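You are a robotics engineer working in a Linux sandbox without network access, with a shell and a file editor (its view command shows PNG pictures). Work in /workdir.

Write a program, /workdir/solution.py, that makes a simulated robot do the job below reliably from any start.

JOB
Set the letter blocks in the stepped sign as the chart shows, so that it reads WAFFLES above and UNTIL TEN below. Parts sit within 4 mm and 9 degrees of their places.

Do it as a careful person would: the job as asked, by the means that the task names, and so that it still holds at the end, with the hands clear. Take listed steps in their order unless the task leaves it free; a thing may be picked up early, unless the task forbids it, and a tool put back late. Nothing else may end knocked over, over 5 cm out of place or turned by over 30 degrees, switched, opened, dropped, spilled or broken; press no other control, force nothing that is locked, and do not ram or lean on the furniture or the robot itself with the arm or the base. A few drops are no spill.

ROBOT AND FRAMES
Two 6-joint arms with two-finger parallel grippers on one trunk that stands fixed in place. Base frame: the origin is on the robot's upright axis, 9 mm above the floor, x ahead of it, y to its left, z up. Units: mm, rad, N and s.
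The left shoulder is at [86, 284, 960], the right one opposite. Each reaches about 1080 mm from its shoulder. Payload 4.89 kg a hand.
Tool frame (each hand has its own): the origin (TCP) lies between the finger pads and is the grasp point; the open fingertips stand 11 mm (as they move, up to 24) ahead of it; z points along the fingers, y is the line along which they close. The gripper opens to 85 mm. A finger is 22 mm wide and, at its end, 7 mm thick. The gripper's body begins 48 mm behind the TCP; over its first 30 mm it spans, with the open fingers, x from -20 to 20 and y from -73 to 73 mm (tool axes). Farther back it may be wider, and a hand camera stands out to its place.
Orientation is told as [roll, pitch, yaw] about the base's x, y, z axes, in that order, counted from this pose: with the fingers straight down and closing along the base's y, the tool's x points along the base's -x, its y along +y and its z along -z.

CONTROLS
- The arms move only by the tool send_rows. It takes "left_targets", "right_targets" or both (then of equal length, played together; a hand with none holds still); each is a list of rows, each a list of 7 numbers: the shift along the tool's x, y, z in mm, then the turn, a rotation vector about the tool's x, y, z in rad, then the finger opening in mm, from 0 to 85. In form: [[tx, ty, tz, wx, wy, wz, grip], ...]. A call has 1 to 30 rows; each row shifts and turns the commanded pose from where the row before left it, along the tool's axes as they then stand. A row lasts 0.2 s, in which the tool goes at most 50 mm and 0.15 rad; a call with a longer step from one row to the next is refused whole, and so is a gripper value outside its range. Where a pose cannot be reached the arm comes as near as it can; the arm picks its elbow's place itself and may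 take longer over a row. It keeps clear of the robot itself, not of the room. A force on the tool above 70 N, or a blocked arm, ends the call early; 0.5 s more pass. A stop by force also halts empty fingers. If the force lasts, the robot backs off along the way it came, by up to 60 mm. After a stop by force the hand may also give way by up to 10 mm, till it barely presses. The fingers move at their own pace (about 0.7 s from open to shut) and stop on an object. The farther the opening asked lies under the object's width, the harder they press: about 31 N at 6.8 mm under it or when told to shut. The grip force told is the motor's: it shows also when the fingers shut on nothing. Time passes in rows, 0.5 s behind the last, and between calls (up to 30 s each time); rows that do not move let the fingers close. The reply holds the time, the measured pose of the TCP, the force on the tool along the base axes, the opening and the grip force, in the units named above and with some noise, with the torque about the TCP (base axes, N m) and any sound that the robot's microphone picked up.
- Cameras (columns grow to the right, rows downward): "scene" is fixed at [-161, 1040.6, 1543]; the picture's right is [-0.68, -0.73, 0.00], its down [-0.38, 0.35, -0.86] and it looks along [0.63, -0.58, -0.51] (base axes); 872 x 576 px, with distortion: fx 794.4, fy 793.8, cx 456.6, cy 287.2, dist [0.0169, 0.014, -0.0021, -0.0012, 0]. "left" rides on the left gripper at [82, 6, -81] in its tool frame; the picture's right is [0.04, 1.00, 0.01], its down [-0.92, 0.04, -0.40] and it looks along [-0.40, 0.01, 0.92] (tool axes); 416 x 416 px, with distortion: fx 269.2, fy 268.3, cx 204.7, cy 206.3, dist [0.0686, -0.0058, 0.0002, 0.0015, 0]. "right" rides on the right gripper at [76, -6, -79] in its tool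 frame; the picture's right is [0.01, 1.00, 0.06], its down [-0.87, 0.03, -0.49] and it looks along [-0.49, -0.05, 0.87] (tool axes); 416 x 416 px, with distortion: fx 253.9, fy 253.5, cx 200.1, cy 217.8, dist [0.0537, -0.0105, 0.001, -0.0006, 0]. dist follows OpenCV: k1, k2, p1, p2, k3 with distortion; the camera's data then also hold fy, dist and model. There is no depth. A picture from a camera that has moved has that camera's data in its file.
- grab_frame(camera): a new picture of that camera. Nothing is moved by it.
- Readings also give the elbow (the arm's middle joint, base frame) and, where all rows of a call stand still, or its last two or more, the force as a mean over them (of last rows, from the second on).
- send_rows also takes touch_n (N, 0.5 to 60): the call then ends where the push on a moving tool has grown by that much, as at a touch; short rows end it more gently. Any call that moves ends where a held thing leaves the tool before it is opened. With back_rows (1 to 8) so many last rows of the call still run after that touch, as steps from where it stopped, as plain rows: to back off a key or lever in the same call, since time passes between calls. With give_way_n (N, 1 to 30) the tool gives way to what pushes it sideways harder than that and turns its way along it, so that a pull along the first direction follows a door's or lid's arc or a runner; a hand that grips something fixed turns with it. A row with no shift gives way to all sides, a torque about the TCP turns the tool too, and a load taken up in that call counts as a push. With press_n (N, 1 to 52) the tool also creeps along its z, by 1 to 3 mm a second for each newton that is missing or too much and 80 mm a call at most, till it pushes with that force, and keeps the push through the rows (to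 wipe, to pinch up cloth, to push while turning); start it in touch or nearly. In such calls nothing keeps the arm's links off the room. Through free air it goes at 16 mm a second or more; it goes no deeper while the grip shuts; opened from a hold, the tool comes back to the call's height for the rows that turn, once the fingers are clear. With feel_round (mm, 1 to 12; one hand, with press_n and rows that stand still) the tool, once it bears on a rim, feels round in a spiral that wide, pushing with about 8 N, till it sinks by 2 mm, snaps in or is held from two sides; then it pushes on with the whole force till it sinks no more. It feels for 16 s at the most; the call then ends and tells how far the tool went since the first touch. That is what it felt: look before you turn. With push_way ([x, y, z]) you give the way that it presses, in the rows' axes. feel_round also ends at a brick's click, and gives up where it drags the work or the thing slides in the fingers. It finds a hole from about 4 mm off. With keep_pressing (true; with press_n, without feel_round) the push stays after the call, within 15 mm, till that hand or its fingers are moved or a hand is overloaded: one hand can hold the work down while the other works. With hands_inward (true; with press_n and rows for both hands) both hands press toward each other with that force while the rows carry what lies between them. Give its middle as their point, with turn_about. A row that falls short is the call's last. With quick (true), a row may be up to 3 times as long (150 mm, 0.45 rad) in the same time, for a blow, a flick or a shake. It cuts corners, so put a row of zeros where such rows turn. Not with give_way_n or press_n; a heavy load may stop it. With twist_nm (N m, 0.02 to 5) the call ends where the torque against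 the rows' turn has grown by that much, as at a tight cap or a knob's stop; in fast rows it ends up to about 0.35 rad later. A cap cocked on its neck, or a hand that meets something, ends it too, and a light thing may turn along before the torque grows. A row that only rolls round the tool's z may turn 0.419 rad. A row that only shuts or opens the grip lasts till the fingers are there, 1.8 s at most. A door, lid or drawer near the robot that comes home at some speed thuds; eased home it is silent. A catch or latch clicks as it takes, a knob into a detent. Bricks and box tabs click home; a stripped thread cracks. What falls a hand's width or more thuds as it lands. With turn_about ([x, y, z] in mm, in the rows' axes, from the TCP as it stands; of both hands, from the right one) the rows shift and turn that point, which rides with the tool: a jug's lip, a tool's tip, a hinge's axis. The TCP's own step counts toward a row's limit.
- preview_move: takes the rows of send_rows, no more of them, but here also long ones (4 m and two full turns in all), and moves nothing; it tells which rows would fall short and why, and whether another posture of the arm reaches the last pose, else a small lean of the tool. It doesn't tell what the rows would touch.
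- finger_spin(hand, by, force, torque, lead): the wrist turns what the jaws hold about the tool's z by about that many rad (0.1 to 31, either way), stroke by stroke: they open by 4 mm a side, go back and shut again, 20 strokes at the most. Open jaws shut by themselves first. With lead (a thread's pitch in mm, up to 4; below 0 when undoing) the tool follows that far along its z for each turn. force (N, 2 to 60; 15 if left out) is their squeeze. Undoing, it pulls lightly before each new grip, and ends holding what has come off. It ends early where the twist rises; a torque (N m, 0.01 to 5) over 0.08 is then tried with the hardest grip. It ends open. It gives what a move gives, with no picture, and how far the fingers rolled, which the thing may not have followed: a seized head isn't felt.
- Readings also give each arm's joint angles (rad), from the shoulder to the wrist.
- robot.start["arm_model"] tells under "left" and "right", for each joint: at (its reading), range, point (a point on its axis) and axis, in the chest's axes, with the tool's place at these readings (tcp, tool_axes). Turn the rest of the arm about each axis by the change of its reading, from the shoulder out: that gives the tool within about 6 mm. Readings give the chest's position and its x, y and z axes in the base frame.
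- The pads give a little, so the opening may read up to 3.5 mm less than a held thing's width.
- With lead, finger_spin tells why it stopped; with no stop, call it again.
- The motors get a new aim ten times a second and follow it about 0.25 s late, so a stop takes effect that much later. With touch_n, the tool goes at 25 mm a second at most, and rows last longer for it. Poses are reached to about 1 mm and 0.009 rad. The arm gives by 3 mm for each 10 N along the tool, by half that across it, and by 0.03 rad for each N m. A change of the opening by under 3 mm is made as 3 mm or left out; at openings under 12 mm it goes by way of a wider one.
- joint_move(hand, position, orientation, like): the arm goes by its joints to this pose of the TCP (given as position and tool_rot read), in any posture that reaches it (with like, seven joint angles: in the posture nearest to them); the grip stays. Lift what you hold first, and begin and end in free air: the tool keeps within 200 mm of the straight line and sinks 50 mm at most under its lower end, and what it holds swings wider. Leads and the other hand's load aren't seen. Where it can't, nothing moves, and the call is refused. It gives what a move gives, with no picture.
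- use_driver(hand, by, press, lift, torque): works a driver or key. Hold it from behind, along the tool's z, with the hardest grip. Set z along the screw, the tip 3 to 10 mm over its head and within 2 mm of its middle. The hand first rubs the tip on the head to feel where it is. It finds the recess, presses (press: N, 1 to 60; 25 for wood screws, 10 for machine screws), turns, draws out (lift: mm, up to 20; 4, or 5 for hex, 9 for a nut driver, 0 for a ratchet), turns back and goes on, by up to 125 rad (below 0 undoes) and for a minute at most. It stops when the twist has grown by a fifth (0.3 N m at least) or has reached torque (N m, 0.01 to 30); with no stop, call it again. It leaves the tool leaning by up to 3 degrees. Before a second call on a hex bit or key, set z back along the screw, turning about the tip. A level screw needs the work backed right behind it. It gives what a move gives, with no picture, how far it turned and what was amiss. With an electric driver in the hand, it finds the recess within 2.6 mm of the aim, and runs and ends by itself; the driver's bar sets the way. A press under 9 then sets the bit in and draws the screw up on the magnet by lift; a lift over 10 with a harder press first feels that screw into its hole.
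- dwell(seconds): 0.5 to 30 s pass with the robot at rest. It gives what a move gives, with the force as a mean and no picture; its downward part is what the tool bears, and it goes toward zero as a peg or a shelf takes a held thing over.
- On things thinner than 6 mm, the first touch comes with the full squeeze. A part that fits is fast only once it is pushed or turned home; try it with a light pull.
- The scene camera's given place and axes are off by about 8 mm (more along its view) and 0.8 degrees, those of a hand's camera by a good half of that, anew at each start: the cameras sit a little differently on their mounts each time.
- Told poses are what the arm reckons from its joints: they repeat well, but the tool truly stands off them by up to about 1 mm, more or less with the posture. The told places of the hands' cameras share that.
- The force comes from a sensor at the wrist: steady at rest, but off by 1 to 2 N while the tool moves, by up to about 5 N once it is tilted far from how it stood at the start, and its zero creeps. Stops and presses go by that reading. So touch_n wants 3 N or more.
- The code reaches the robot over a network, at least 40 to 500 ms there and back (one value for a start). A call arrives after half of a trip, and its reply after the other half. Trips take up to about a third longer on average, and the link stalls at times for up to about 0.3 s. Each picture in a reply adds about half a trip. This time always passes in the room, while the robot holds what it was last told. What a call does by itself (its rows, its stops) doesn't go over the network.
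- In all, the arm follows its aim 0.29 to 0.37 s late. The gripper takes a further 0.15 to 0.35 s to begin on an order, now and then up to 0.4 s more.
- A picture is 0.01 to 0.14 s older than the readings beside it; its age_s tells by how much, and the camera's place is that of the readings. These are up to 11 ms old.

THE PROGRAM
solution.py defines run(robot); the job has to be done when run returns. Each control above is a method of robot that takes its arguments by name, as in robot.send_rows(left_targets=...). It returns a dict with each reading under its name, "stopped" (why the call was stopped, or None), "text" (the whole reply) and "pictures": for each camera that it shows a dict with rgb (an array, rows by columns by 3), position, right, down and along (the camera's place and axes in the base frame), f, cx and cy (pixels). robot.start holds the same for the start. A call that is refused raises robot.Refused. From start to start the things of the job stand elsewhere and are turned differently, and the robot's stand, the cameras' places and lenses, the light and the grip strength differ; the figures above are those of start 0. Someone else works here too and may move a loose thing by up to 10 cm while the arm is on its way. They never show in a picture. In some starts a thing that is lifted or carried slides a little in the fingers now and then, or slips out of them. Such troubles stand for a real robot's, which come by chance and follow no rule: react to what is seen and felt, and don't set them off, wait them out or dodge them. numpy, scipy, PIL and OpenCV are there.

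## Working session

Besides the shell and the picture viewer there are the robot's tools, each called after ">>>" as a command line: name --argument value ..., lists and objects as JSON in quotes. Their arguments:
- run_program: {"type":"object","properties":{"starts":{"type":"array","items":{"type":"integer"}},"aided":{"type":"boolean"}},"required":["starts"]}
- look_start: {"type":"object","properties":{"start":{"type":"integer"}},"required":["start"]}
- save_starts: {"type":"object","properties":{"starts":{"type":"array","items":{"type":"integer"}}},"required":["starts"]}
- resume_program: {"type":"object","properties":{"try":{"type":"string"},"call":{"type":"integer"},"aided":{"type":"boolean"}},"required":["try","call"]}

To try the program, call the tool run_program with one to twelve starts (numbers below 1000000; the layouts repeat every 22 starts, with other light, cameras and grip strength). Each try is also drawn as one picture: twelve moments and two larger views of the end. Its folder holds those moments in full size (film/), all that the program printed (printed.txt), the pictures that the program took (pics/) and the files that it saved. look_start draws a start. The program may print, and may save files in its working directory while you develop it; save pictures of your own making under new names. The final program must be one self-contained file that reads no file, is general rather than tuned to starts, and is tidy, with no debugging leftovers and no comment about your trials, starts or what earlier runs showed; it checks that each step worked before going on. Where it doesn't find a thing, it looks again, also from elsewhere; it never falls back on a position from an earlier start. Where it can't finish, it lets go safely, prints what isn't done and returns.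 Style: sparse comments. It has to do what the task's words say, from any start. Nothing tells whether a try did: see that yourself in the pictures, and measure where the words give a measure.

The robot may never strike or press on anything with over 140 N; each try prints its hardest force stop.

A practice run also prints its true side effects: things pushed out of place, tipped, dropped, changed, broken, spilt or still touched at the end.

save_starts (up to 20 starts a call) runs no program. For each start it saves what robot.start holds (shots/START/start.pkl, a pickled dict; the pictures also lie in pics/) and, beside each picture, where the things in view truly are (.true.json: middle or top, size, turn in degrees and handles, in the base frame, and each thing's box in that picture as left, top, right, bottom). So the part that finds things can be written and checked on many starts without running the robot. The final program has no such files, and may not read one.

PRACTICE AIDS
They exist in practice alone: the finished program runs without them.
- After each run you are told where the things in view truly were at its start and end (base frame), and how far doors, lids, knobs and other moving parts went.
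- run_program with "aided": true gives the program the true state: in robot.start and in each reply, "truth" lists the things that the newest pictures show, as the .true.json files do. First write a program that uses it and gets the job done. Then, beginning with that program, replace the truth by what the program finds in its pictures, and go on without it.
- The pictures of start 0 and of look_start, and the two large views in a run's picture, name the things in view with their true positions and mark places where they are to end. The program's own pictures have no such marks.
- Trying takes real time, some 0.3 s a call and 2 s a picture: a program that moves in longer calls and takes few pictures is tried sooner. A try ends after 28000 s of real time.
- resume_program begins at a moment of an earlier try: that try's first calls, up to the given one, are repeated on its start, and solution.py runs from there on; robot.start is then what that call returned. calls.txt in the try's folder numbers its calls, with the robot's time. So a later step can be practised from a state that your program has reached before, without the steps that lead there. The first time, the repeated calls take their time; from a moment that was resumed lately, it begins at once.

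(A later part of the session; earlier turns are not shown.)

```bash
cd /workdir && cat src/p7_job.py
```

```text
# ---------------------------------------------------------------- looking over the table

class Scene:
    """What is known of the things on the table, and the looking that finds it out."""

    NEAR = 150.0

    def __init__(self, robot):
        self.arms = [Arm(robot, "left"), Arm(robot, "right")]
        self.views = [arm.view for arm in self.arms]
        self.table = self.chart = self.sign = None
        self.racks, self.loose, self.seated = [], [], {}
        self.parked = set()
        self.sign_lost = True

    @property
    def blocks(self):
        return self.loose + list(self.seated.values())

    def other(self, arm):
        return self.arms[arm is self.arms[0]]

    def rest_posture(self, arm):
        return np.array([self.table.yaw + (0.25 if arm.name == "left" else 0.0), -0.4, 2.0, 0, 0, 0])

    def things(self, without=None):
        return self.chart.boxes() + self.sign.boxes() + [block.box for block in self.blocks if block is not without]

    def furniture(self, arm):
        other, side = self.other(arm), np.sign(arm.shape.shoulder[1])
        trunk = [Box(pose((0, -250 * side, 1000)), (190, 280, 700)), Box(pose((0, 0, 600)), (190, 300, 490))]
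        chart = [Box(box.frame, box.half + (12, 4, 4)) for box in self.chart.boxes()]
        return self.table.boxes() + chart + trunk + other.outline(self.rest_posture(other))

    def low_zone(self):
        """The space over the table in which something may stand unseen."""
        return Box(self.table.frame, (*self.table.half, BLOCK[2] + (ROW_Z[1] if self.sign_lost else 4)))

    def off_limits(self, arm):
        return self.furniture(arm) + [self.low_zone()] + self.things()

    def travel(self, arm, posture, grip=None, load=None):
        other, gap = self.other(arm), max(arm.gap, grip or 0)
        boxes = self.off_limits(arm) + other.outline(other.posture)
        if arm.clearance(arm.posture[None], [self.low_zone()] + self.things(), gap, load)[0] < 0:
            arm.rise()
        tools = arm.route(posture, boxes, gap, load)
        if tools is None:
            raise Trouble(f"there is no clear way for the {arm.name} arm")
        self.parked.discard(arm)
        arm.follow(tools, grip)

    def park(self, arm):
        if arm not in self.parked:
            self.travel(arm, self.rest_posture(arm))
            self.parked.add(arm)

    def reach(self, arm, tool, grip=None, load=None):
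        self.park(self.other(arm))
        self.travel(arm, arm.shape.solve(tool)[0], grip, load)

    def take(self, arm):
        self.views.append(arm.look())
        return self.views[-1]

    def look_at(self, target, worth, distances, slants, arms=None):
        """Takes the most worthwhile picture of a point; worth rates camera poses, 0 being useless."""
        options = []
        for arm in arms or self.arms:
            cameras, postures = arm.viewpoints(target, distances, slants)
            if len(cameras):
                effort = np.abs(postures - arm.posture).max(1) + 3 * (self.other(arm) not in self.parked)
                values = worth(arm, cameras) / (1 + 0.05 * effort)
                best = np.argsort(-values)[:600]
                hand, links = arm.clearance(postures[best], self.off_limits(arm), OPEN)
                best = best[(values[best] > 0) & (hand > 20) & (links > 15)]
                options += [(values[index], arm, postures[index]) for index in best[:2]]
        for _, arm, posture in sorted(options, key=lambda option: -option[0]):
            try:
                self.reach(arm, arm.shape.tool_pose(posture), OPEN)
                return self.take(arm)
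            except Trouble as trouble:
                print("While looking:", trouble)
        return None

    def look_round(self, rise, yaws):
        """Pans both cameras over the table, with the wrists near where they stand."""
        for arm in self.arms:
            wrist = arm.tool[:3, 3] - arm.shape.tool * arm.tool[:3, 2]
            wrist[2] = arm.shape.shoulder[2] + rise
            for yaw in yaws:
                axes = turn(yaw * Z) @ turn(-0.35 * Y) @ FINGERS_DOWN
                goal = pose(wrist + arm.shape.tool * axes[:, 2], axes)
                arm.follow(arm.line(goal, 40) + [goal])
                self.take(arm)
            self.relearn(arm)

    def relearn(self, arm):
        views = [view for view in self.views if view.camera is arm.camera]
        arm.camera.learn_colours(views)
        for view in views:
            view.refresh()

    def find_furniture(self):
        """Finds table, chart and sign, looking from new places till that works."""
        for rise, yaws in ((370, (-0.45, 0.65)), (430, (1.0, 0.1, -0.8)), (340, (-0.2, 0.4))):
            try:
                for arm in self.arms if self.sign else ():
                    self.park(arm)
                self.parked.clear()
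                self.look_round(rise, yaws)
                self.table = Table(self.views, AHEAD[2])
                self.chart = Chart(self.views, self.table)
                self.sign = Sign.find(self.views, self.table, self.chart.boxes())
                if self.sign and self.calibrate():
                    return
            except Trouble as trouble:
                print("While looking:", trouble)
        raise Trouble("the sign was not found")

    def view_sign(self, earlier=(), arms=None, distances=(190, 240, 300, 380, 460)):
        """Takes a sharp picture of the pockets that differs from the earlier ones."""
        mouths, step = self.sign.mouths(), self.sign.boxes()[2:]

        def worth(arm, cameras):
            eyes = cameras[:, None, :3, 3]
            shown = arm.would_show(cameras, mouths) & ~hidden(step, eyes, mouths, -0.2)
            value = (shown * unit(eyes - mouths)[..., 2] ** 2 / norm(eyes - mouths)).sum(1)
            for view in earlier:
                swing = Rotation.from_matrix(view.frame[:3, :3].T @ cameras[:, :3, :3]).magnitude()
                value *= (0.05 + swing.clip(0, 1.6)) * (0.3 + ramp(norm(eyes[:, 0] - view.eye), 0, 150))
            return value

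        return self.look_at(mouths.mean(0), worth, distances, (5, 15, 25, 35, 45), arms)

    def calibrate(self):
        """Measures the sign, the table's height and the cameras' seats from several views of the sign."""
        states, counts = [], []
        for arm in sorted(self.arms, key=lambda arm: norm(arm.shape.shoulder - self.sign.state[:3])):
            views, count = [], 0
            while count < 4 and len(views) < 7:
                located = count or any(counts)
                view = self.view_sign(views, [arm]) if located else self.view_sign(views, [arm], (300, 380))
                if view is None:
                    break
                views.append(view)
                if not located:
                    self.sign = Sign.find(views, self.table, self.chart.boxes()) or self.sign
                count = self.sign.calibrate(views)
            self.relearn(arm)
            states.append(self.sign.state)
            counts.append(count)
        log("cal", counts, np.round(states, 3))  # DEV
        if max(counts) < 3:
            return False
        state = np.average(states, 0, np.power(counts, 3))
        self.sign.state = Sign.counted_off(Sign.scorer(self.views, self.chart.boxes()), state)
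        self.sign_lost = False
        self.table = Table(self.views, self.sign.state[2])
        self.chart = Chart(self.views, self.table)
        return True

    def cover(self, spots):
        """Takes pictures till each spot has been seen to be bare, or seen well from two places."""
        blockers = self.chart.boxes() + self.sign.boxes()
        spots = spots[np.min([box.distance(spots) for box in blockers], 0) > 12] + 8 * Z

        def sharp(eyes):
            rays = eyes - spots
            return (norm(rays) < 450) & (unit(rays)[..., 2] > 0.72) & ~hidden(blockers, eyes, spots)

        for _ in range(14):
            for view in self.views:
                spots = spots[np.prod(view.at(cv2.erode(view.green, np.ones((7, 7))), spots), 0) < 0.5]
            count, first_eye = np.zeros(len(spots)), np.full(spots.shape, 1e4)
            for view in self.views:
                seen = view.shows(view.project(spots), 12) & sharp(view.eye) & (norm(first_eye - view.eye) > 80)
                first_eye[seen & (count == 0)] = view.eye
                count += seen
            spots, first_eye, need = spots[count < 2], first_eye[count < 2], 2 - count[count < 2]
            if need.sum() < 3:
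                return
            near = norm(spots[:, None] - spots) < 170
            group = near[np.argmax(near @ need)]

            def worth(arm, cameras):
                eyes = cameras[:, None, :3, 3]
                return (arm.would_show(cameras, spots) & sharp(eyes) & (norm(first_eye - eyes) > 85)) @ need - 1

            if not self.look_at(np.average(spots, 0, need * group), worth, (260, 340), (5, 20, 35)):
                spots = spots[~group]

    def read_blocks(self, blocks):
        """Takes pictures of the blocks' faces till their letters are plain or can't be seen any better."""
        looks = Counter()
        while True:
            for block, view in itertools.product(blocks, self.views):
                block.read(view, self.things(block))
            unread = [block for block in blocks if not block.letter and looks[block] < 4]
            if not unread:
                return
            faces = [(block, way) for block in unread for way in (0, 2)
                     if block.odds[way:way + 2].max() > block.odds.max() - 4 and norm(block.centre - unread[0].centre) < 300]

            def worth(arm, cameras):
                gains = np.array([arm.would_show(cameras, block.box.corners()).all(1) * ramp(
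                    block.legibility(way, cameras[:, :3, 3], self.things(block)) - 0.6 * block.sharpness[way], 0.15, 0.7)
                    for block, way in faces])
                return gains.sum(0) * np.sqrt(gains[[block is unread[0] for block, _ in faces]].sum(0))

            looks[unread[0]] += 1 if self.look_at(unread[0].centre, worth, (170, 230, 300), (10, 25, 40, 55)) else 4

    def evidence(self, views):
        return Evidence(views, self.table, self.chart, self.sign, self.racks)

    def spots(self, step, places=()):
        """Spots of the table within reach, near some places if any are given."""
        spots = self.table.spots(step, 12)
        keep = np.min([norm((spots - arm.shape.shoulder)[:, :2]) for arm in self.arms], 0) < 1130
        if places:
            keep &= np.min([norm((spots - place)[:, :2]) for place in places], 0) < self.NEAR
        return spots[keep & (self.chart.boxes()[1].distance(spots) > 3)]

    def open_pockets(self):
        """The pockets still to fill, those first that are hardest to reach."""
        reach = np.min([norm(self.sign.mouths() - arm.shape.shoulder) for arm in self.arms], 0)
        return [index for index in np.argsort(-reach) if POCKETS[index][0] != " " and index not in self.seated]

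    def lacking(self):
        """How many letters are still needed and have not been found."""
        needed = Counter(POCKETS[index][0] for index in self.open_pockets())
        return sum((needed - Counter(block.letter for block in self.loose)).values())

    def unread(self):
        """The unread blocks, but for those that stand in a rack."""
        return [block for block in self.loose if not block.letter
                and (abs(block.frame[2, 2]) < 0.9 or not hidden(self.racks, block.centre, block.centre - 200 * Z))]

    def survey(self, places=()):
        """Finds and reads the blocks, near some places if any are given."""
        known = list(self.loose)
        self.cover(self.spots(20, places))
        if not places:
            self.racks = find_racks(self.views, self.table, self.chart.boxes() + self.sign.boxes())
        for _ in range(2):
            evidence, count = self.evidence(self.views), len(self.views)
            self.loose = [block for block in self.loose if not evidence.denies(block)]
            self.loose += evidence.find(self.spots(5, places), self.blocks)
            self.read_blocks(self.loose)
            if count == len(self.views):
                break
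        for block in [block for block in self.loose if block not in known and abs(block.frame[2, 2]) < 0.9]:
            self.inspect(block.centre, block)
        log("suspects", np.round(evidence.suspects).tolist(), self.lacking())  # DEV
        for spot in evidence.suspects[:6]:
            if self.lacking() > len(self.unread()) and all(block.box.distance(spot) > 12 for block in self.loose):
                self.inspect(spot)
        self.read_blocks([block for block in self.loose if not block.views_read])
        for index, block in itertools.product(self.open_pockets(), self.loose):
            distance, angle = difference(block.frame, self.sign.seat(index))
            if block.letter == POCKETS[index][0] and distance < 3 and angle < 0.12:
                self.loose.remove(block)
                self.seated[index] = block

    def inspect(self, spot, lying=None):
        """Looks at a spot from all round, for a block that may be askew; it replaces one thought to lie flat."""
        views, points = [], spot + (CORNERS + Z) * (20, 20, 10)

        def worth(arm, cameras):
            eyes = cameras[:, :3, 3]
            novelty = np.min([np.ones(len(eyes))] + [norm(unit(eyes - spot) - unit(view.eye - spot)) for view in views], 0)
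            free = np.mean(~hidden(self.things(lying), eyes[:, None], points), 1)
            return arm.would_show(cameras, points).all(1) * free ** 2 * novelty / norm(eyes - spot)

        for _ in range(4):
            views += filter(None, [self.look_at(spot, worth, (170, 230, 300), (10, 25, 40, 55))])
        block = self.evidence(views).find_askew(spot, [block for block in self.blocks if block is not lying])
        if block and not (lying and lying.box.distance(block.box.corners()).max() < 2.5):
            self.loose = [other for other in self.loose if other is not lying] + [block]
            self.read_blocks([block])

    def survey_afresh(self, places=()):
        self.views = []
        if not places or self.sign.boxes()[0].distance(np.array(places)).min() < self.NEAR:
            for _ in range(3):
                view = self.view_sign(self.views)
                if view and len(self.views) == 1:
                    self.track_sign(view)
        self.survey(places)

    def track_sign(self, view, blockers=()):
        """Takes over the sign's pose from a view, which has to bear it out."""
        blockers = [*blockers, *(block.box for block in self.blocks)]
        state, edges = self.sign.fitted(view, blockers, (2, 2, 1.5, 0.01), (5, 3, 2))
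        log(f"sign {edges.support(scaled(state)):.2f}")  # DEV
        self.sign_lost = edges.sought < 15 or edges.support(scaled(state)) < 0.5
        if self.sign_lost:
            raise Trouble("the sign is no longer where it was")
        self.set_sign(state)

    def set_sign(self, state):
        self.sign.state = state
        for index, block in self.seated.items():
            block.frame = self.sign.seat(index)

    def find_sign_again(self):
        self.views = []
        for _ in range(3):
            self.view_sign(self.views, None, (380, 460))
        found = self.views and Sign.find(self.views, self.table, self.chart.boxes(), self.sign.scale, self.seated)
        if not found:
            raise Trouble("the sign was not found")
        self.set_sign(found.state)
        self.track_sign(self.view_sign() or self.views[0])
```

```bash
cd /workdir && head -c 29000 src/p8_set.py
```

```text
# ---------------------------------------------------------------- setting the blocks

class Job(Scene):
    def __init__(self, robot):
        super().__init__(robot)
        self.move = None
        self.doubts = []
        self.tries = Counter()
        self.given_up = set()

    def free_spots(self, block):
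        """Well spread spots to put a block down on, the best first, and what speaks against each."""
        spots = self.table.spots(15, 45)
        space = np.min([box.distance(spots) for box in self.things(block) + self.racks], 0)
        reach = np.array([norm((spots - arm.shape.shoulder)[:, :2]) for arm in self.arms])
        costs = ramp(space, 75, 30) + ramp(self.table.inset(spots), 110, 45)
        chosen = []
        for index in np.argsort(costs + reach.sum(0) / 400):
            if space[index] > 34 and (norm(spots[chosen] - spots[index]) > 70).all():
                chosen.append(index)
        return spots[chosen[:24]], costs[chosen[:24]]

    def planner(self, block):
        boxes = {arm: self.furniture(arm) + self.things(block) + self.racks for arm in self.arms}
        return Planner(block, boxes, *self.free_spots(block))

    def sight(self, block, view):
        """Makes sure that a loose block is where it is thought to be, and measures it closely."""
        evidence, before = self.evidence([view]), block.frame
        step, _ = climb(lambda steps: np.subtract(*evidence.sums(nudged(before, steps))), np.zeros(3), (1.5, 1.5, 0.08), 2)
        block.frame = nudged(before, step)
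        support = evidence.outlined(block, self.blocks)
        distance, angle = difference(before, block.frame)
        log(f"see {distance:.1f} {angle:.2f} {support:.2f}")  # DEV
        if support < 0.55 or evidence.denies(block) or distance > 8 or angle > 0.4:
            self.loose.remove(block)
            raise Trouble("a block is not where it was", block.centre)

    def pick(self, move):
        arm, block = move.arm, move.block
        self.reach(arm, backed_off(nudged(block.frame, move.twist * Z) @ move.grip), move.opening)
        self.sight(block, arm.look())
        self.loose.remove(block)
        tool = nudged(block.frame, move.twist * Z) @ move.grip
        near = shifted(tool, -28 * tool[:3, 2])
        met = arm.send(arm.line(near, 5) + arm.line(tool, 5, near), touch_n=6)
        if not met:
            arm.set_grip(SHUT)
        if met or abs(arm.gap - move.width) > 4:
            self.let_go(arm, max(arm.gap, move.opening) + 3 * (not met))
            raise Trouble("the fingers " + ("met something" if met else "missed a block"), block.centre)
        self.move = move._replace(grip=move.grip @ pose((inverse(tool) @ arm.tool)[:3, 3] * [1, 0, 1]))
        arm.follow(arm.line(lifted(arm.tool)))

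    def carry(self, goal):
        """Brings the held block over its goal and looks at how it sits in the fingers."""
        arm, block, grip = self.move.arm, self.move.block, self.move.grip
        points = apply(inverse(grip), grid((-0.32, 0, 0.32), [0], (-0.38, -0.1, 0.15, 0.38)) * block.size)
        self.reach(arm, lifted(goal @ grip), load=np.column_stack([points, np.full(len(points), 8.0)]))
        if not arm.holds:
            raise Trouble("a block slipped out", arm.tool[:3, 3])
        view = arm.look()
        self.move = self.move._replace(grip=block.held(view, grip, arm.gap))
        return view

    @staticmethod
    def let_go(arm, opening):
        arm.set_grip(opening)
        clear = shifted(arm.tool, -25 * arm.tool[:3, 2])
        arm.send(arm.line(clear, 13) + arm.line(backed_off(arm.tool), 20, clear))

    def put_down(self, goal):
        view = self.carry(goal)
        arm, block, tool = self.move.arm, self.move.block, goal @ self.move.grip
        points = grid(*goal[:2, 3:] + np.arange(-26, 27, 4), [self.table.height])
        pale, seen = view.at(view.pale, points)
        covered = np.sum(seen & (pale > 0.5) & ~hidden(self.things() + self.racks + [block.box], view.eye, points, 6))
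        log(f"cov {covered}")  # DEV
        if covered > 15:
            self.racks.append(Box(goal, block.size / 2))
            raise Trouble("something lies where a block was to go", goal[:3, 3])
        near = shifted(tool, 10 * Z)
        arm.send(arm.line(near, 5) + arm.line(shifted(tool, -8 * Z), 1.5, near), touch_n=4)
        log(f"down {(arm.tool - tool)[2, 3]:.1f}")  # DEV
        if (arm.tool - tool)[2, 3] > 22 or not arm.holds:
            raise Trouble("a block could not be put down", goal[:3, 3])
        block.frame = goal
        self.loose.append(block)
        self.let_go(arm, self.move.width + Planner.PLAY)
        self.sight(block, arm.look())

    def set_aside(self):
        """Puts a block that is still in the fingers on a free spot."""
        if not (self.move and self.move.arm.holds):
            return False
        self.move.arm.rise()
        self.tries["aside"] += 1
        self.put_down(self.planner(self.move.block).aside(self.move, self.tries["aside"] - 1))
        self.tries["aside"] = 0
        return True

    def work_in(self, arm, tool, wide):
        """Lowers the held block into its pocket, working it in if it catches, and tells whether it is home."""
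        down = (-tool[2, :3]).tolist()

        def height():
            return (arm.tool - tool)[2, 3]

        arm.send(arm.line(shifted(tool, -2 * Z), 1.5, shifted(tool, height() * Z)), touch_n=10)
        log(f"in {height():.1f}", (arm.force @ self.sign.frame[:3, :3]).round())  # DEV
        if 2.5 < height() < POCKET[2] + 3 and arm.holds:
            if wide:
                arm.send([arm.tool] * 3, press_n=9, feel_round=2.5, push_way=down)
            else:
                circle = [shifted(arm.tool, turn(index * np.pi / 3 * Z) @ X * (0.8 + 0.05 * index)) for index in range(14)]
                arm.send([arm.tool] * 2 + circle + [arm.tool] * 6, press_n=6, push_way=down)
            if 1.5 < height() < POCKET[2] - 4 and arm.holds:
                arm.send([arm.tool] * 8, press_n=9, push_way=down)
            log(f"WORKED {height():.1f}")  # DEV
        return height() < 2.5

    def insert(self, index):
        arm, block = self.move.arm, self.move.block
        for attempt in range(2):
            self.track_sign(self.carry(self.sign.seat(index)), [block.box])
            above = shifted(self.sign.seat(index) @ self.move.grip, (POCKET[2] + 6) * Z)
            arm.follow(arm.line(above, 5, shifted(above, (arm.tool - above)[2, 3] * Z)), touch_n=6)
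            self.track_sign(arm.look(), [Box(arm.tool @ inverse(self.move.grip), block.size / 2)])
            if self.work_in(arm, self.sign.seat(index) @ self.move.grip, attempt and self.tries[index] > 4):
                break
            arm.rise()
        else:
            raise Trouble("a block would not go into its pocket", arm.tool[:3, 3])
        self.let_go(arm, self.move.width + Planner.PLAY)
        block.frame = self.sign.seat(index)
        if self.evidence([arm.look()]).outlined(block, self.blocks) < 0.4:
            raise Trouble("a block did not stay in its pocket", block.centre)
        block.frame = self.sign.seat(index)
        self.seated[index] = block

    def transfer(self, move, index=None):
        log(f"\n#{len(SPY.calls)} {move.block.letter}{index} {move.arm.name[0]} c{move.cost:.1f} w{move.width:.0f} t{np.degrees(np.arccos(-0.9999 * (move.goal @ move.grip)[2, 2])):.0f} tw{move.twist} {'F' if move.final else move.goal[:2, 3].round()}")  # DEV
        self.pick(move)
        if move.final and index is not None:
            self.insert(index)
        else:
            self.put_down(move.goal)

    def next_pockets(self):
        """The open pockets of the low row, else of the high one, whose blocks bar the hand from the low row."""
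        pockets = [index for index in self.open_pockets() if index not in self.given_up]
        return [index for index in pockets if index < len(LINES[0])] or pockets

    def fill(self):
        """Moves a block into a pocket, or to a place from which it can go there."""
        for index in sorted(self.next_pockets(), key=lambda index: self.tries[index] // 5):
            blocks = [block for block in self.loose if block.letter == POCKETS[index][0] and self.tries[index] < 15]
            moves = list(filter(None, (self.planner(block).to_pocket(self.sign.seat(index)) for block in blocks)))
            if moves:
                self.tries[index] += 1
                self.transfer(min(moves, key=lambda move: move.cost), index)
                return True
        return False

    def stand_free(self, blocks):
        """Moves the first of some blocks that can be taken to a free spot, and reads it there."""
        for block in blocks:
            move = self.tries[block] < 3 and self.planner(block).to_view()
            if move:
                self.tries[block] += 1
                self.transfer(move)
                self.views = []
                self.read_blocks([block])
                return True
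        return False

    def clear_sign(self):
        return self.stand_free(block for block in self.loose if self.sign.boxes()[0].hides(block.centre, block.centre - 200 * Z))

    def turn_unread(self):
        return self.stand_free(self.unread() if self.lacking() else [])

    def make_room(self):
        """Moves a block that is needed later away from one that can't be taken."""
        wanted = [block for block in self.loose if block.letter in {POCKETS[index][0] for index in self.next_pockets()}]
        needed = [block for block in self.loose if block.letter in {POCKETS[index][0] for index in self.open_pockets()}]
        return self.stand_free(block for block in needed if any(0 < norm(block.centre - other.centre) < 90 for other in wanted))

    def search(self):
        """Looks over the whole table again; if that has not helped, gives up the pockets in hand."""
        if not self.next_pockets():
            return False
        self.tries["search", len(self.seated)] += 1
        if self.tries["search", len(self.seated)] > 2:
            self.given_up.update(self.next_pockets())
        else:
            self.loose = []
            self.survey_afresh()
        return True

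    def read_back(self):
        """Reads the sign afresh; what is not as it should be counts as not set."""
        self.views = []
        self.track_sign(self.view_sign() or self.take(self.arms[0]))
        self.seated = {index: Block(block.frame, block.size) for index, block in self.seated.items()}
        self.read_blocks(list(self.seated.values()))
        evidence = self.evidence(self.views)
        log("\nback", "".join(b.letter or "?" for _, b in sorted(self.seated.items())), len(self.views))  # DEV
        for index, block in list(self.seated.items()):
            support = evidence.outlined(block, self.blocks)
            distance, angle = difference(block.frame, self.sign.seat(index))
            log(f"{support:.2f}/{distance:.1f}/{angle:.2f}")  # DEV
            if (block.letter != POCKETS[index][0] if block.letter else support < 0.5) or distance > 4 or angle > 0.16:
                self.doubts.append(self.seated.pop(index).centre)
        return bool(self.doubts)

    def look_again(self):
        """Looks for the sign if it has moved, and over the places where something went amiss."""
        if self.sign_lost:
            self.find_sign_again()
        elif self.doubts:
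            self.survey_afresh(self.doubts)
            self.doubts = []
        else:
            return False
        return True

    def work(self):
        """Again and again takes the first step that has something to do."""
        self.find_furniture()
        self.survey()
        log(len(self.views), "views", "".join(sorted(b.letter or "?" for b in self.loose)))  # DEV
        surveyed(self)  # DEV
        steps = (self.set_aside, self.look_again, self.clear_sign, self.fill, self.turn_unread, self.make_room,
                 self.search, self.read_back)
        for _ in range(150):
            try:
                if not any(step() for step in steps):
                    return
            except Trouble as trouble:
                print("Setback:", trouble)
                self.doubts += trouble.places

    def withdraw(self):
        """Lets go safely and takes both hands away from the work."""
        for step in (self.set_aside, *(lambda arm=arm: self.park(arm) for arm in self.arms * 2)):
            try:
                step()
            except Trouble as trouble:
                print("While withdrawing:", trouble)
```

```bash
cd /workdir && cat src/p3_room.py src/p4_sign.py
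```

```text
# ---------------------------------------------------------------- table and chart

class Table:
    """The table top. Its frame has x from the robot's side to the far wall."""

    def __init__(self, views, height):
        self.height, self.half = height, TABLE / 2
        cell, origin = 4.0, np.array([-200.0, -1400.0])
        xs, ys = origin[0] + cell * np.arange(500), origin[1] + cell * np.arange(750)
        cells = grid(xs, ys, [height]).reshape(len(xs), len(ys), 3)
        votes = np.zeros(cells.shape[:2])
        for view in views:
            alike = ramp(norm((chroma(view.rgb) - view.camera.table) * (1, 0.3, 0)), 0.17, 0.1)
            top, seen = view.at(view.green * alike, cells)
            votes += seen * np.where(top > 0.5, 1.0, -0.4)
        if (votes > 0).sum() * cell ** 2 < 0.2 * TABLE.prod():
            raise Trouble("the table is not in view")
        votes = ndimage.gaussian_filter(np.clip(votes, -0.05, 0.2).T, 1.5).astype(np.float32)

        def score(rows, step=16):
            points = grid(*[np.linspace(step / 2 - half, half - step / 2, int(2 * half / step)) for half in self.half], [0])
            points = apply(flat_pose(rows[:, 0], rows[:, 1], 0, rows[:, 2]), points)
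            return sample(votes, (points[..., :2] - origin) / cell).sum(1)

        tries = grid(np.arange(500, 1300, 50), np.arange(-700, 900, 50), np.arange(-0.9, 0.91, 0.1))
        (x, y, self.yaw), _ = climb(score, tries[np.argmax(score(tries, 100))], (32, 32, 0.064), 6)
        self.frame = flat_pose(x, y, height, self.yaw)
        self.votes = votes  # DEV

    def inset(self, points):
        """How far points lie inside the table's outline."""
        return (self.half - np.abs((points - self.frame[:3, 3]) @ self.frame[:3, :2])).min(-1)

    def spots(self, step, border, height=0.0):
        """A grid of points over the table."""
        axes = [np.linspace(border - half, half - border, int(2 * (half - border) / step) + 1) for half in self.half]
        return apply(self.frame, grid(*axes, [height]))

    def boxes(self):
        """The top and the walls behind it and at its right end."""
        deep, wide = self.half
        return [Box.between(self.frame, (-1500, -1500, -200), (1500, 1500, 0)),
                Box.between(self.frame, (deep, -1500, -200), (deep + 500, 1500, 1500)),
                Box.between(self.frame, (-1500, -wide - 500, -200), (1500, -wide, 1500))]


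class Chart:
    """The leaning chart, found by its two orange bands on white; its frame is at its lower edge."""

    def __init__(self, views, table):
        self.views, self.height = views, table.height
        spots = table.spots(16, 60)
        spots = spots[np.abs((spots - table.frame[:3, 3]) @ table.frame[:3, 1]) < table.half[1] - 200]
        tries = np.array([(x, y, table.yaw - np.pi / 2 + yaw, 0.97) for x, y, _ in spots
                          for yaw in np.radians(np.arange(-36, 37, 6))])
        scores = np.concatenate([self.score(part, 5) for part in np.array_split(tries, 20)])
        fits = [climb(self.score, start, (10, 10, 0.05, 0.04), 3) for start in tries[np.argsort(-scores)[:24]]]
        (x, y, yaw, scale), _ = max(fits, key=lambda fit: fit[1])
        self.frame, self.size = flat_pose(x, y, self.height, yaw), CHART * scale

    def score(self, rows, count=9):
        frames = scaled(np.insert(rows, 2, self.height, 1))
        along, sides = np.linspace(-0.46, 0.46, count), np.linspace(0.05, 0.95, count)

        def face(across, up):
            return grid(across, up)[:, [0, 1, 1]] * CHART

        def rim(outward):
            return np.vstack([face(along, [*-outward, *1 + outward]), face([*-0.5 - outward, *0.5 + outward], sides)])

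        bands, white = face(along, (0.145, 0.23, 0.445, 0.525)), face(along, (0.1, 0.34, 0.6, 0.75))
        steps = np.array([0.008, 0.022, 0.05])
        total = 0.0
        for view in self.views:
            for image, points, sign in ((view.wood, bands, 2), (view.paper, white, 2),
                                        (view.paper, rim(-steps), 2), (view.paper, rim(steps), -2)):
                values, seen = view.at(image, apply(frames, points))
                total = total + sign * ((values - 0.5) * seen).mean(1)
        return total

    def boxes(self):
        wide, deep, high = self.size
        slope = self.frame @ pose(axes=turn(-np.arctan2(deep, high) * X))
        return [Box.between(slope, (-wide / 2, 0, 0), (wide / 2, 60, np.hypot(deep, high))),
                Box.between(self.frame, (-wide / 2, 0, 0), (wide / 2, deep + 30, 4)),
                Box.between(self.frame, (-wide / 2, deep * 0.6, 0), (wide / 2, deep + 30, high * 0.6))]


def find_racks(views, table, blockers):
    """Boxes for the wide, low things on the table."""
    xs, ys = (np.arange(10 - half, half - 10, 3.0) for half in table.half)
    cells = apply(table.frame, grid(xs, ys, [RACK_HEIGHT / 2])).reshape(len(xs), len(ys), 3)
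    votes = np.zeros(cells.shape[:2])
    for view in views:
        green, seen = view.at(view.green, cells)
        seen[seen] = ~hidden(blockers, view.eye, cells[seen], 3)
        votes += seen * np.where(green > 0.5, -3, 1)
    disc = cv2.getStructuringElement(cv2.MORPH_ELLIPSE, (17, 17))
    labels, count = ndimage.label(ndimage.binary_opening(votes > 0, disc))
    racks = []
    for label in range(1, count + 1):
        centre, size, degrees = cv2.minAreaRect(cells[labels == label][:, :2].astype(np.float32))
        if min(size) > 100:
            frame = flat_pose(*centre, table.height + RACK_HEIGHT / 2, np.radians(degrees))
            racks.append(Box(frame, np.array([*size, RACK_HEIGHT]) / 2))
    return racks


# ---------------------------------------------------------------- the sign

POCKETS = [(letter, np.array([(index - (len(line) - 1) / 2) * PITCH, y, z]))
           for line, y, z in zip(LINES, ROW_Y, ROW_Z) for index, letter in enumerate(line)]
MOUTHS = np.array([mouth for _, mouth in POCKETS])


class Sign:
    """The stepped sign; its state is (x, y, z of its foot, yaw, scale)."""

    RIMS = along_edges([side for mouth in MOUTHS for side in rectangle(mouth, POCKET[:2] / 2)], 4.5, 3)
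    RAILS = along_edges([side for y, z in zip(ROW_Y, ROW_Z) for side in rectangle((0, y, z), (179.6, 15.9))], 8, 4)
    HOLES = MOUTHS[:, None] + grid((-13, 0, 13), (-3, 3), [0])
    WOOD = np.vstack([(MOUTHS[:, None] + grid((-PITCH / 2, PITCH / 2), [0], [0])).reshape(-1, 3),
                      (MOUTHS[:, None] + grid([0], (-11.5, 11.5), [0])).reshape(-1, 3),
                      grid((-174, -160, -146, 146, 160, 174), (ROW_Y[1] - 3, ROW_Y[1] + 3), ROW_Z[1:])])
    AROUND = np.vstack([grid(np.linspace(-170, 170, 8), [-56], [7]), grid(np.linspace(-170, 170, 8), [56], [45]),
                        grid((-186, 186), ROW_Y[:1], (7, 26)), grid((-186, 186), ROW_Y[1:], (7, 62))])

    def __init__(self, state):
        self.state = np.array(state, float)

    @property
    def frame(self):
        return flat_pose(*self.state[:4])

    @property
    def scale(self):
        return self.state[4]

    def boxes(self):
        return [Box.between(self.frame, *(np.array(part) * self.scale)) for part in SIGN_PARTS]

    def mouths(self):
        return apply(self.frame, MOUTHS * self.scale)

    def seat(self, index):
        """The pose of a block that stands in this pocket."""
        return self.frame @ pose((MOUTHS[index] + (BLOCK[2] / 2 - POCKET[2]) * Z) * self.scale)

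    @staticmethod
    def open_to(view, frame, points):
        """Whether points of the sign are not behind its own high step."""
        eye = apply(inverse(frame), [view.eye])[0]
        return ~hidden([Box.between(pose(), *part) for part in SIGN_PARTS[2:]], eye, points, -0.2)

    @classmethod
    def scorer(cls, views, blockers, filled=()):
        """A function that tells how well states of the sign fit the colours in these views."""
        holes = np.delete(cls.HOLES, list(filled), 0).reshape(-1, 3)
        tops = cls.HOLES[list(filled)].reshape(-1, 3) + (BLOCK[2] - POCKET[2]) * Z
        maps = []
        for view in views:
            free = np.ones(view.clear.shape, np.uint8)
            for box in blockers:
                view.paint(free, box.corners(), 0)
            red = view.rgb[..., 0].astype(np.float32)
            woody = cv2.dilate(view.wood, np.ones((41, 41))) * (1 - view.green) * free
            share = red / (cv2.dilate(red * (view.wood > 0.3), np.ones((41, 41))) + 1)
            maps += [(view, woody * ramp(share, 0.65, 0.35), holes, 1 - len(filled) / len(POCKETS)),
                     (view, view.pale * free, tops, len(filled) / len(POCKETS)),
                     (view, view.wood * free * ramp(share, 0.45, 0.8), cls.WOOD, 1.5),
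                     (view, view.green * free, cls.AROUND, 0.5)]

        def score(rows):
            total, frames = 0.0, scaled(rows)
            for view, image, points, weight in maps:
                values, seen = view.at(image, apply(frames, points))
                seen &= cls.open_to(view, frames[len(frames) // 2], points)
                total = total + weight * ((values - 0.3) * seen).sum(1) / max(len(points), 1)
            return total

        return score

    @classmethod
    def find(cls, views, table, blockers, scale=None, filled=()):
        """The sign that fits these views best, or None if they show too little wood."""
        spots = table.spots(8, 0, 35)
        woody = sum(np.prod(view.at(view.wood, spots), 0) * ~hidden(blockers, view.eye, spots, 8)
                    for view in views)
        spots, woody = spots[woody > 0.5], woody[woody > 0.5]
        if len(spots) < 60:
            return None
        centres, yaws = spots[::len(spots) // 200 + 1], np.arange(0, np.pi, 0.08)
        bars = []
        for yaw in yaws:
            local = np.abs((spots - centres[:, None]) @ turn(yaw * Z)[:, :2])
            bars.append((2.0 * (local < (175, 55)).all(-1) - (local < (215, 95)).all(-1)) @ woody)
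        yaw, centre = np.unravel_index(np.argmax(bars), np.shape(bars))
        score, steps = cls.scorer(views, blockers, filled), (3, 3, 0 if scale else 3, 0.02, 0 if scale else 0.012)
        fits = []
        for way in yaws[yaw] + np.array([0, np.pi]):
            tries = grid(np.arange(-60, 61, 6), np.arange(-48, 49, 6), [table.height],
                         way + np.arange(-0.2, 0.21, 0.04), [scale or 0.96])
            tries[:, :2] = tries[:, :2] @ turn(way * Z)[:2, :2].T + centres[centre, :2]
            for start in tries[np.argsort(-score(tries))[:2]]:
                fits.append(climb(score, cls.counted_off(score, climb(score, start, steps, 1)[0]), steps, 3))
        return cls(max(fits, key=lambda fit: fit[1])[0])

    @staticmethod
    def counted_off(score, state):
        """The best of the states that differ from this one by whole pockets."""
        tries = state + np.outer(np.arange(-4, 5) * PITCH * state[4], (np.cos(state[3]), np.sin(state[3]), 0, 0, 0))
        return tries[np.argmax(score(tries))]

    def edges(self, view, reach, blockers=(), state=None):
        frame = scaled(self.state if state is None else state)
        points, ways = (np.vstack(pair) for pair in zip(self.RIMS, self.RAILS))
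        falling = np.arange(len(points)) < len(self.RIMS[0])
        keep = self.open_to(view, frame, points)
        return Edges(view, frame, points[keep], ways[keep], reach, falling[keep], blockers)

    def aligned(self, view, blockers=()):
        """The state near this one that best fits the colours of one view."""
        score = self.scorer([view], blockers)
        tries = self.state + grid(np.arange(-15, 16, 3), np.arange(-15, 16, 3), (-5, 0, 5), (-0.02, 0, 0.02), [0])
        return climb(score, tries[np.argmax(score(tries))], (1.5, 1.5, 2.5, 0.01, 0), 2)[0]

    def fitted(self, view, blockers, spread, reaches=(4, 2), state=None):
        """The state that fits the edges in one view, and the matched edges."""
        start = self.state if state is None else state
        spread, step = np.diag(spread) @ np.eye(4, 5), np.zeros(4)
        for reach in reaches:
            edges = self.edges(view, reach, blockers, start + step @ spread)
            step = least_squares(lambda s: np.concatenate(
                [edges.residuals(scaled(start + s @ spread), width=0.3 * reach), s]), step).x
        return start + step @ spread, edges

    def calibrate(self, views, blockers=()):
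        """Finds the sign's state and how a camera sits on its hand from that camera's views; counts those used."""
        fits = [self.fitted(view, blockers, (5, 5, 8, 0.02), (4, 3, 2), self.aligned(view)) for view in views]
        matches = [edges for state, edges in fits if edges.sought > 80 and edges.support(scaled(state)) > 0.55]
        if not matches:
            return 0
        camera, spread = views[0].camera, np.array([4, 4, 6, 0.008, 0.008, 0.008])

        def residuals(values, width):
            frame, mount = scaled(values[:5]), camera.mount(values[5:] * spread)
            parts = [0.4 * edges.residuals(frame, edges.view.told @ mount, width) for edges in matches]
            return np.concatenate(parts + [values[5:], (values[:5] - self.state) / (30, 30, 15, 1, 0.05)])

        values = np.concatenate([self.state, camera.correction / spread])
        for width in (3.0, 1.0, 0.6):
            values = least_squares(residuals, values, args=(width,), x_scale="jac").x
        self.state, camera.correction = values[:5], values[5:] * spread
        for view in views:
            view.refresh()
        return sum(edges.support(scaled(self.state)) > 0.5 for edges in matches)
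```

```bash
cd /workdir && cat src/p5_blocks.py
```

```text
# ---------------------------------------------------------------- the blocks

STANDING, LYING, ON_EDGE = np.eye(3), turn(-np.pi / 2 * X), turn(np.pi / 2 * Y)
HALF_TURNS = pose(axes=turn(np.pi * np.array([0 * X, Y, Z, X])))


# The strokes of each letter, in mm from the middle of the block's face.
STROKES = {
    "A": [[(-6.3, -5), (0, 19.3), (6.3, -5)], [(-4.5, 0.8), (4.5, 0.8)]],
    "E": [[(4, 19.3), (-2.7, 19.3), (-2.7, -5), (4, -5)], [(-2.7, 7.7), (2.7, 7.7)]],
    "F": [[(4.3, 19.3), (-2.7, 19.3), (-2.7, -5)], [(-2.7, 7.7), (2.8, 7.7)]],
    "H": [[(-5.3, 19.3), (-5.3, -5)], [(5.2, 19.3), (5.2, -5)], [(-5.3, 7.7), (5.2, 7.7)]],
    "I": [[(0, 19.3), (0, -5)]],
    "L": [[(-2.2, 19.3), (-2.2, -5), (5, -5)]],
    "M": [[(-7.7, -5), (-6.5, 19.3), (0, -5), (6.5, 19.3), (7.7, -5)]],
    "N": [[(-5.3, -5), (-5.3, 19.3), (5, -5), (5, 19.3)]],
    "P": [[(-4.3, -5), (-4.3, 19.3), (2, 19.3), (5, 17), (5.6, 13), (5, 9), (2, 6.7), (-4.3, 6.7)]],
    "S": [[(5, 14), (3.5, 18), (0, 19.5), (-3.7, 18), (-4.8, 14), (-3, 10), (3, 4), (5, 0), (3.8, -3.7), (0, -5),
           (-3.7, -3.5), (-5.3, 0.5)]],
    "T": [[(-5, 19.3), (5, 19.3)], [(0, 19.3), (0, -5)]],
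    "U": [[(-5.6, 19.3), (-5.6, 1), (-4, -3.5), (0, -5), (4, -3.5), (5.3, 1), (5.3, 19.3)]],
    "W": [[(-9, 19.3), (-5, -5), (0, 19.3), (5, -5), (9.3, 19.3)]],
}


def glyph(strokes):
    """The ink on a block's face, one pixel to the mm, with the rows running upward."""
    image = np.zeros((int(BLOCK[2]) * 8, int(BLOCK[0]) * 8), np.float32)
    cv2.polylines(image, [np.int32((stroke + BLOCK[::2] / 2) * 8) for stroke in strokes], False, 1.0, 24)
    return cv2.resize(image, None, fx=1 / 8, fy=1 / 8, interpolation=cv2.INTER_AREA)


def box_surface(counts):
    """Points spread over the faces of the cube from -1 to 1, their normals and their shares of a face."""
    points, normals, shares = [], [], []
    for axis, side in itertools.product(range(3), (-1, 1)):
        face = grid(*[[side] if other == axis else np.linspace(-1, 1, count) * (1 - 0.5 / count)
                      for other, count in enumerate(counts)])
        points += list(face)
        normals += [np.eye(3)[axis]] * len(face)
        shares += [1 / len(face)] * len(face)
    return np.array(points), np.array(normals), np.array(shares)


class Block:
    """A block, with the odds of each letter in each of the four ways that its box may be turned."""

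    FACE = grid(np.arange(-21.5, 22), [-BLOCK[1] / 2], np.arange(-13.5, 14))[:, ::-1].reshape(44, 28, 3) / BLOCK
    FIELD = grid((-10, 10), [-BLOCK[1] / 2], (-7, 20)) / BLOCK
    GLYPHS = np.dstack([glyph(strokes)[::way, ::way] for way in (1, -1) for strokes in STROKES.values()])

    def __init__(self, frame, size):
        self.frame, self.size = frame, size
        self.odds = np.zeros((4, len(STROKES))) + ((frame @ HALF_TURNS)[:, 2, 2:3] > 0.9)
        self.sharpness = np.zeros(4)
        self.views_read = set()

    @property
    def centre(self):
        return self.frame[:3, 3]

    @property
    def box(self):
        return Box(self.frame, self.size / 2)

    @property
    def lead(self):
        return np.ptp(np.sort(self.odds, None)[-2:])

    @property
    def letter(self):
        return list(STROKES)[np.argmax(self.odds[0])] if self.lead > 8 else None

    def edges(self, view, reach, blockers=()):
        """Matches the rounded edges that face the camera."""
        core, eye = self.size / 2 - ROUNDING, self.box.local(view.eye)
        segments = []
        for a, b in itertools.combinations(CORNERS, 2):
            facing = (a * eye - core)[a == b]
            if len(facing) == 2 and facing.max() > ROUNDING:
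                outward = (a + b) / 2
                outward[a == b] *= unit(np.ones(2) if facing.min() > 0 else np.abs(facing[::-1]))
                segments.append(np.array([a, b]) * core + ROUNDING * outward)
        return Edges(view, self.frame, *along_edges(segments, 2.0, 0.8), reach, blockers=blockers)

    def refine(self, views, blockers=(), askew=False):
        """Shifts and turns the block, on its base unless it lies askew, till its edges fit; tells how many do."""
        spread = np.array([2, 2, 2 * askew, 0.1 * askew, 0.1 * askew, 0.1])
        for reach in (5, 3, 2) if askew else (3, 2):
            matches = [self.edges(view, reach, blockers) for view in views]
            step = least_squares(lambda s: np.concatenate(
                [edges.residuals(moved(self.frame, s * spread), width=0.3 * reach) for edges in matches] + [s]), np.zeros(6)).x
            self.frame = moved(self.frame, step * spread)
        return np.average([edges.support(self.frame) for edges in matches], weights=[edges.sought + 1 for edges in matches])

    def held(self, view, grip, gap):
        """Measures how the block sits in the fingers, and returns the grip as it really is."""
        bare = copy.copy(view)
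        bare.clear = np.ones_like(view.clear)
        fingers = [Box(view.tool @ pose((0, side * (gap / 2 + 6.2), fingertip(gap) - 30)), (11, 5, 30)) for side in (1, -1)]
        spread, step = np.array([0.6, 1.0, 0.3, 0.005]), np.zeros(4)

        def frame(step):
            step = step * spread
            return view.tool @ pose(step[:3], turn(step[3] * Y)) @ inverse(grip)

        for reach in (4, 2):
            self.frame = frame(step)
            edges = self.edges(bare, reach, fingers)
            step = least_squares(lambda s: np.concatenate([0.6 * edges.residuals(frame(s), width=0.3 * reach), s]), step).x
        self.frame = frame(step)
        log("held", (step * spread)[:3] @ grip[:3, :3].T, f"{step[3] * spread[3]:.3f} {edges.support(self.frame):.2f}")  # DEV
        return inverse(self.frame) @ view.tool

    def legibility(self, way, eyes, blockers):
        """About how many pixels a mm of one face takes up, seen from each eye."""
        frame = self.frame @ HALF_TURNS[way]
        corners = apply(frame, self.FIELD * self.size)
        rays = corners.mean(0) - eyes
        facing = unit(rays) @ frame[:3, 1]
        return 260 * facing / norm(rays) * (facing > 0.2) * ~hidden(blockers, eyes[..., None, :], corners, 2).any(-1)

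    def misfits(self, view, frame):
        """How badly each letter, upright and upside down, and a bare face fit the picture of a face."""
        pixels = view.project(apply(frame, self.FACE * self.size))
        face = sample(view.rgb, pixels).mean(2) + 1
        ink = 1 - face / cv2.morphologyEx(face, cv2.MORPH_CLOSE, np.ones((1, 21)), borderType=cv2.BORDER_REPLICATE)
        slope = np.array([pixels[23, 14], pixels[22, 15]]) - pixels[22, 14]
        misfits = []
        for blur in (0.6, 0.9, 1.3):
            kernel = np.exp(-0.5 * (norm(grid(range(-9, 10), range(-9, 10)) @ slope) / blur) ** 2).reshape(19, 19)
            glyphs = cv2.filter2D(self.GLYPHS, -1, kernel / kernel.sum(), borderType=cv2.BORDER_CONSTANT)
            for row, column in itertools.product(range(5), range(1, 4)):
                part = glyphs[row:row + 44, column:column + 28].reshape(ink.size, -1)
                shared, own = ink.ravel() @ part, (part ** 2).sum(0)
                depth = np.clip(shared / own, 0.55, 1.1)
                misfits.append(depth ** 2 * own - 2 * depth * shared)
        bare = (ink ** 2).sum() + 1.0
        return bare + np.min(misfits, 0).reshape(2, -1), bare

    def read(self, view, blockers):
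        if view in self.views_read or not view.shows(view.project(self.box.corners(-2))).all():
            return
        self.views_read.add(view)
        way = 0 if self.box.local(view.eye)[1] < 0 else 2
        sharpness = self.legibility(way, view.eye, blockers)
        seen = Block(self.frame @ HALF_TURNS[way], self.size)
        if sharpness < 0.15 or seen.refine([view], blockers) < 0.5:
            return
        lettered, bare = self.misfits(view, seen.frame)
        weight = 60 * min(sharpness, 0.7) ** 1.5
        if lettered.min() < 0.35 * bare or lettered.min() > bare:
            self.odds[way:way + 2] += weight * np.log(bare / lettered)
        self.sharpness[way:way + 2] = max(self.sharpness[way], sharpness)
        likeliest = np.argmax(self.odds.max(1))
        order = np.arange(4) ^ likeliest
        self.frame, self.odds, self.sharpness = self.frame @ HALF_TURNS[likeliest], self.odds[order], self.sharpness[order]


class Evidence:
    """What some views tell of where blocks are: above 0 where they show a block, below where they don't."""

    POINTS, NORMALS, SHARES = box_surface((4, 2, 5))

    def __init__(self, views, table, chart, sign, racks):
        self.views, self.table, self.size = views, table, BLOCK * sign.scale
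        self.solids, self.racks = sign.boxes(), racks
        self.suspects = []
        self.maps = []
        for view in views:
            free = view.clear.astype(np.uint8)
            for box in chart.boxes():
                view.paint(free, box.corners(6), 0)
            backed = table.inset(view.ground(table.height)) > 8
            self.maps.append(((view.pale * backed - 2 * view.green - 0.4 * view.brown) * free).astype(np.float32))

    def explain(self, block):
        for view, image in zip(self.views, self.maps):
            view.paint(image, block.box.corners(1 + norm(block.centre - view.eye) / 400), 0)

    def at(self, view, image, points):
        values, seen = view.at(image, points)
        middle = points.reshape(-1, 3).mean(0)
        near = [box for box in self.solids if box.hides(view.eye, middle, norm(points - middle).max())]
        return values * (seen & ~hidden(near, view.eye, points, 1.0))

    def sums(self, frames):
        """For block poses, the area (in block faces) that speaks for each and that which speaks against."""
        points = apply(frames, self.POINTS * self.size / 2)
        areas = self.SHARES * (self.NORMALS @ (self.size[1] / self.size)) / 2
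        sums = np.zeros((2, len(frames)))
        for view, image in zip(self.views, self.maps):
            if view.shows(view.project(points[::10, ::5])).any():
                rays = frames[:, :3, 3] - view.eye
                weights = areas * np.abs(np.einsum("nij,ni->nj", frames[:, :3, :3], unit(rays)) @ self.NORMALS.T)
                values = self.at(view, image, points) * weights * np.minimum(1, (300 / norm(rays)) ** 2)[:, None]
                sums += np.maximum(values, 0).sum(1), np.maximum(-values, 0).sum(1)
        return sums

    def best_near(self, spot, axes, base):
        """The likeliest pose near a spot for a block that rests in this way at this height."""
        height = base + np.abs(axes[2]) @ self.size / 2

        def frames(rows):
            return flat_pose(rows[..., 0], rows[..., 1], height, rows[..., 2]) @ pose(axes=axes)

        def score(rows):
            return np.subtract(*self.sums(frames(rows)))

        tries = grid(spot[0] + np.arange(-10, 11, 5), spot[1] + np.arange(-10, 11, 5), np.arange(8) * np.pi / 8)
        best, value = climb(score, tries[np.argmax(score(tries))], (2.5, 2.5, 0.2), 3)
        return value, frames(best)

    def denies(self, block):
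        (pro,), (contra,) = self.sums(block.frame[None])
        return contra > 0.5 * pro + 0.03

    def rests(self, spot):
        """The ways in which a block can rest at a spot, and the heights that it rests at."""
        if any(rack.distance(spot * [1, 1, 0] + rack.frame[2, 3] * Z) < 0 for rack in self.racks):
            return [(STANDING, self.table.height + GROOVE_HEIGHT), (LYING, self.table.height + RACK_HEIGHT)]
        return [(axes, self.table.height) for axes in (STANDING, LYING, ON_EDGE)]

    def paleness(self, points):
        return sum(self.at(view, image, points) * np.minimum(1, (300 / norm(points - view.eye)) ** 2)
                   for view, image in zip(self.views, self.maps))

    def find(self, spots, known):
        """The blocks that rest over these spots, besides the known ones; what else is pale goes to the suspects."""
        for block in known:
            self.explain(block)
        over_sign = spots[self.solids[0].distance(spots) < 2]
        seeds = np.vstack([spots + height * Z for height in (7, 25, 40)] + [over_sign + height * Z for height in (55, 70, 85, 102)])
        found = []
        while len(seeds):
            values = self.paleness(seeds)
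            seeds, values = seeds[values > 0.5], values[values > 0.5]
            crowd = (norm((seeds[:, None] - seeds)[..., :2]) < 12) @ values
            if crowd.max(initial=0) < 6:
                break
            near = norm((seeds - seeds[np.argmax(crowd)])[:, :2]) < 12
            spot = np.average(seeds, 0, near * values ** 2)
            value, frame = max((self.best_near(spot, *rest) for rest in self.rests(spot)), key=lambda fit: fit[0])
            block = Block(frame, self.size)
            if value > 0.3 and not self.denies(block) and self.sunk(frame[None], self.solids) < 2:
                found.append(block)
                self.explain(block)
            else:
                self.suspects.append(spot)
            seeds = seeds[~near]
        sound = [block for block in found if self.outlined(block, known + found) > 0.55]
        self.suspects[:0] = [block.centre for block in found if block not in sound]
        return sound

    def sunk(self, frames, boxes):
        """How deep a block would be inside the boxes in each pose."""
        return -room(apply(frames, self.POINTS * self.size / 2), np.zeros(len(self.POINTS)), boxes, 0.0)

    def find_askew(self, spot, known):
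        """The block near a point, in whatever way it lies, or None."""
        for block in known:
            self.explain(block)
        points = spot + grid(*[np.arange(-36, 37, 4)] * 3)
        values = self.paleness(points) * (points[:, 2] > self.table.height)
        if values.max() < 1.5:
            return None
        start = pose(points[values > 0.7 * values.max()].mean(0))
        solids = self.solids + self.table.boxes() + [block.box for block in known]

        def score(rows):
            frames = moved(start, rows)
            return np.subtract(*self.sums(frames)) - 0.1 * self.sunk(frames, solids)

        tries = grid([0], [0], [0], *[np.linspace(-1.4, 1.4, 8)] * 3)
        fits = [climb(score, row, (5, 5, 5, 0.25, 0.25, 0.25), 3) for row in tries[np.argsort(-score(tries))[:40:5]]]
        blocks = [Block(moved(start, row), self.size) for row, value in fits if value > 0.3]
        supports = [self.outlined(block, known, True) * (not self.denies(block)) for block in blocks]
        log("askew", spot.round(), np.round([value for _, value in fits], 2), np.round(supports, 2))  # DEV
        return blocks[np.argmax(supports)] if max(supports, default=0) > 0.6 else None

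    def outlined(self, block, blocks, askew=False):
        """Fits a block to its edges in the nearest views and tells how well they bear it out."""
        views = [view for view in self.views if view.shows(view.project(block.centre), 10)]
        views.sort(key=lambda view: norm(view.eye - block.centre))
        blockers = self.solids + [other.box for other in blocks if other is not block]
        return block.refine(views[:5], blockers, askew) if views else 0.0
```

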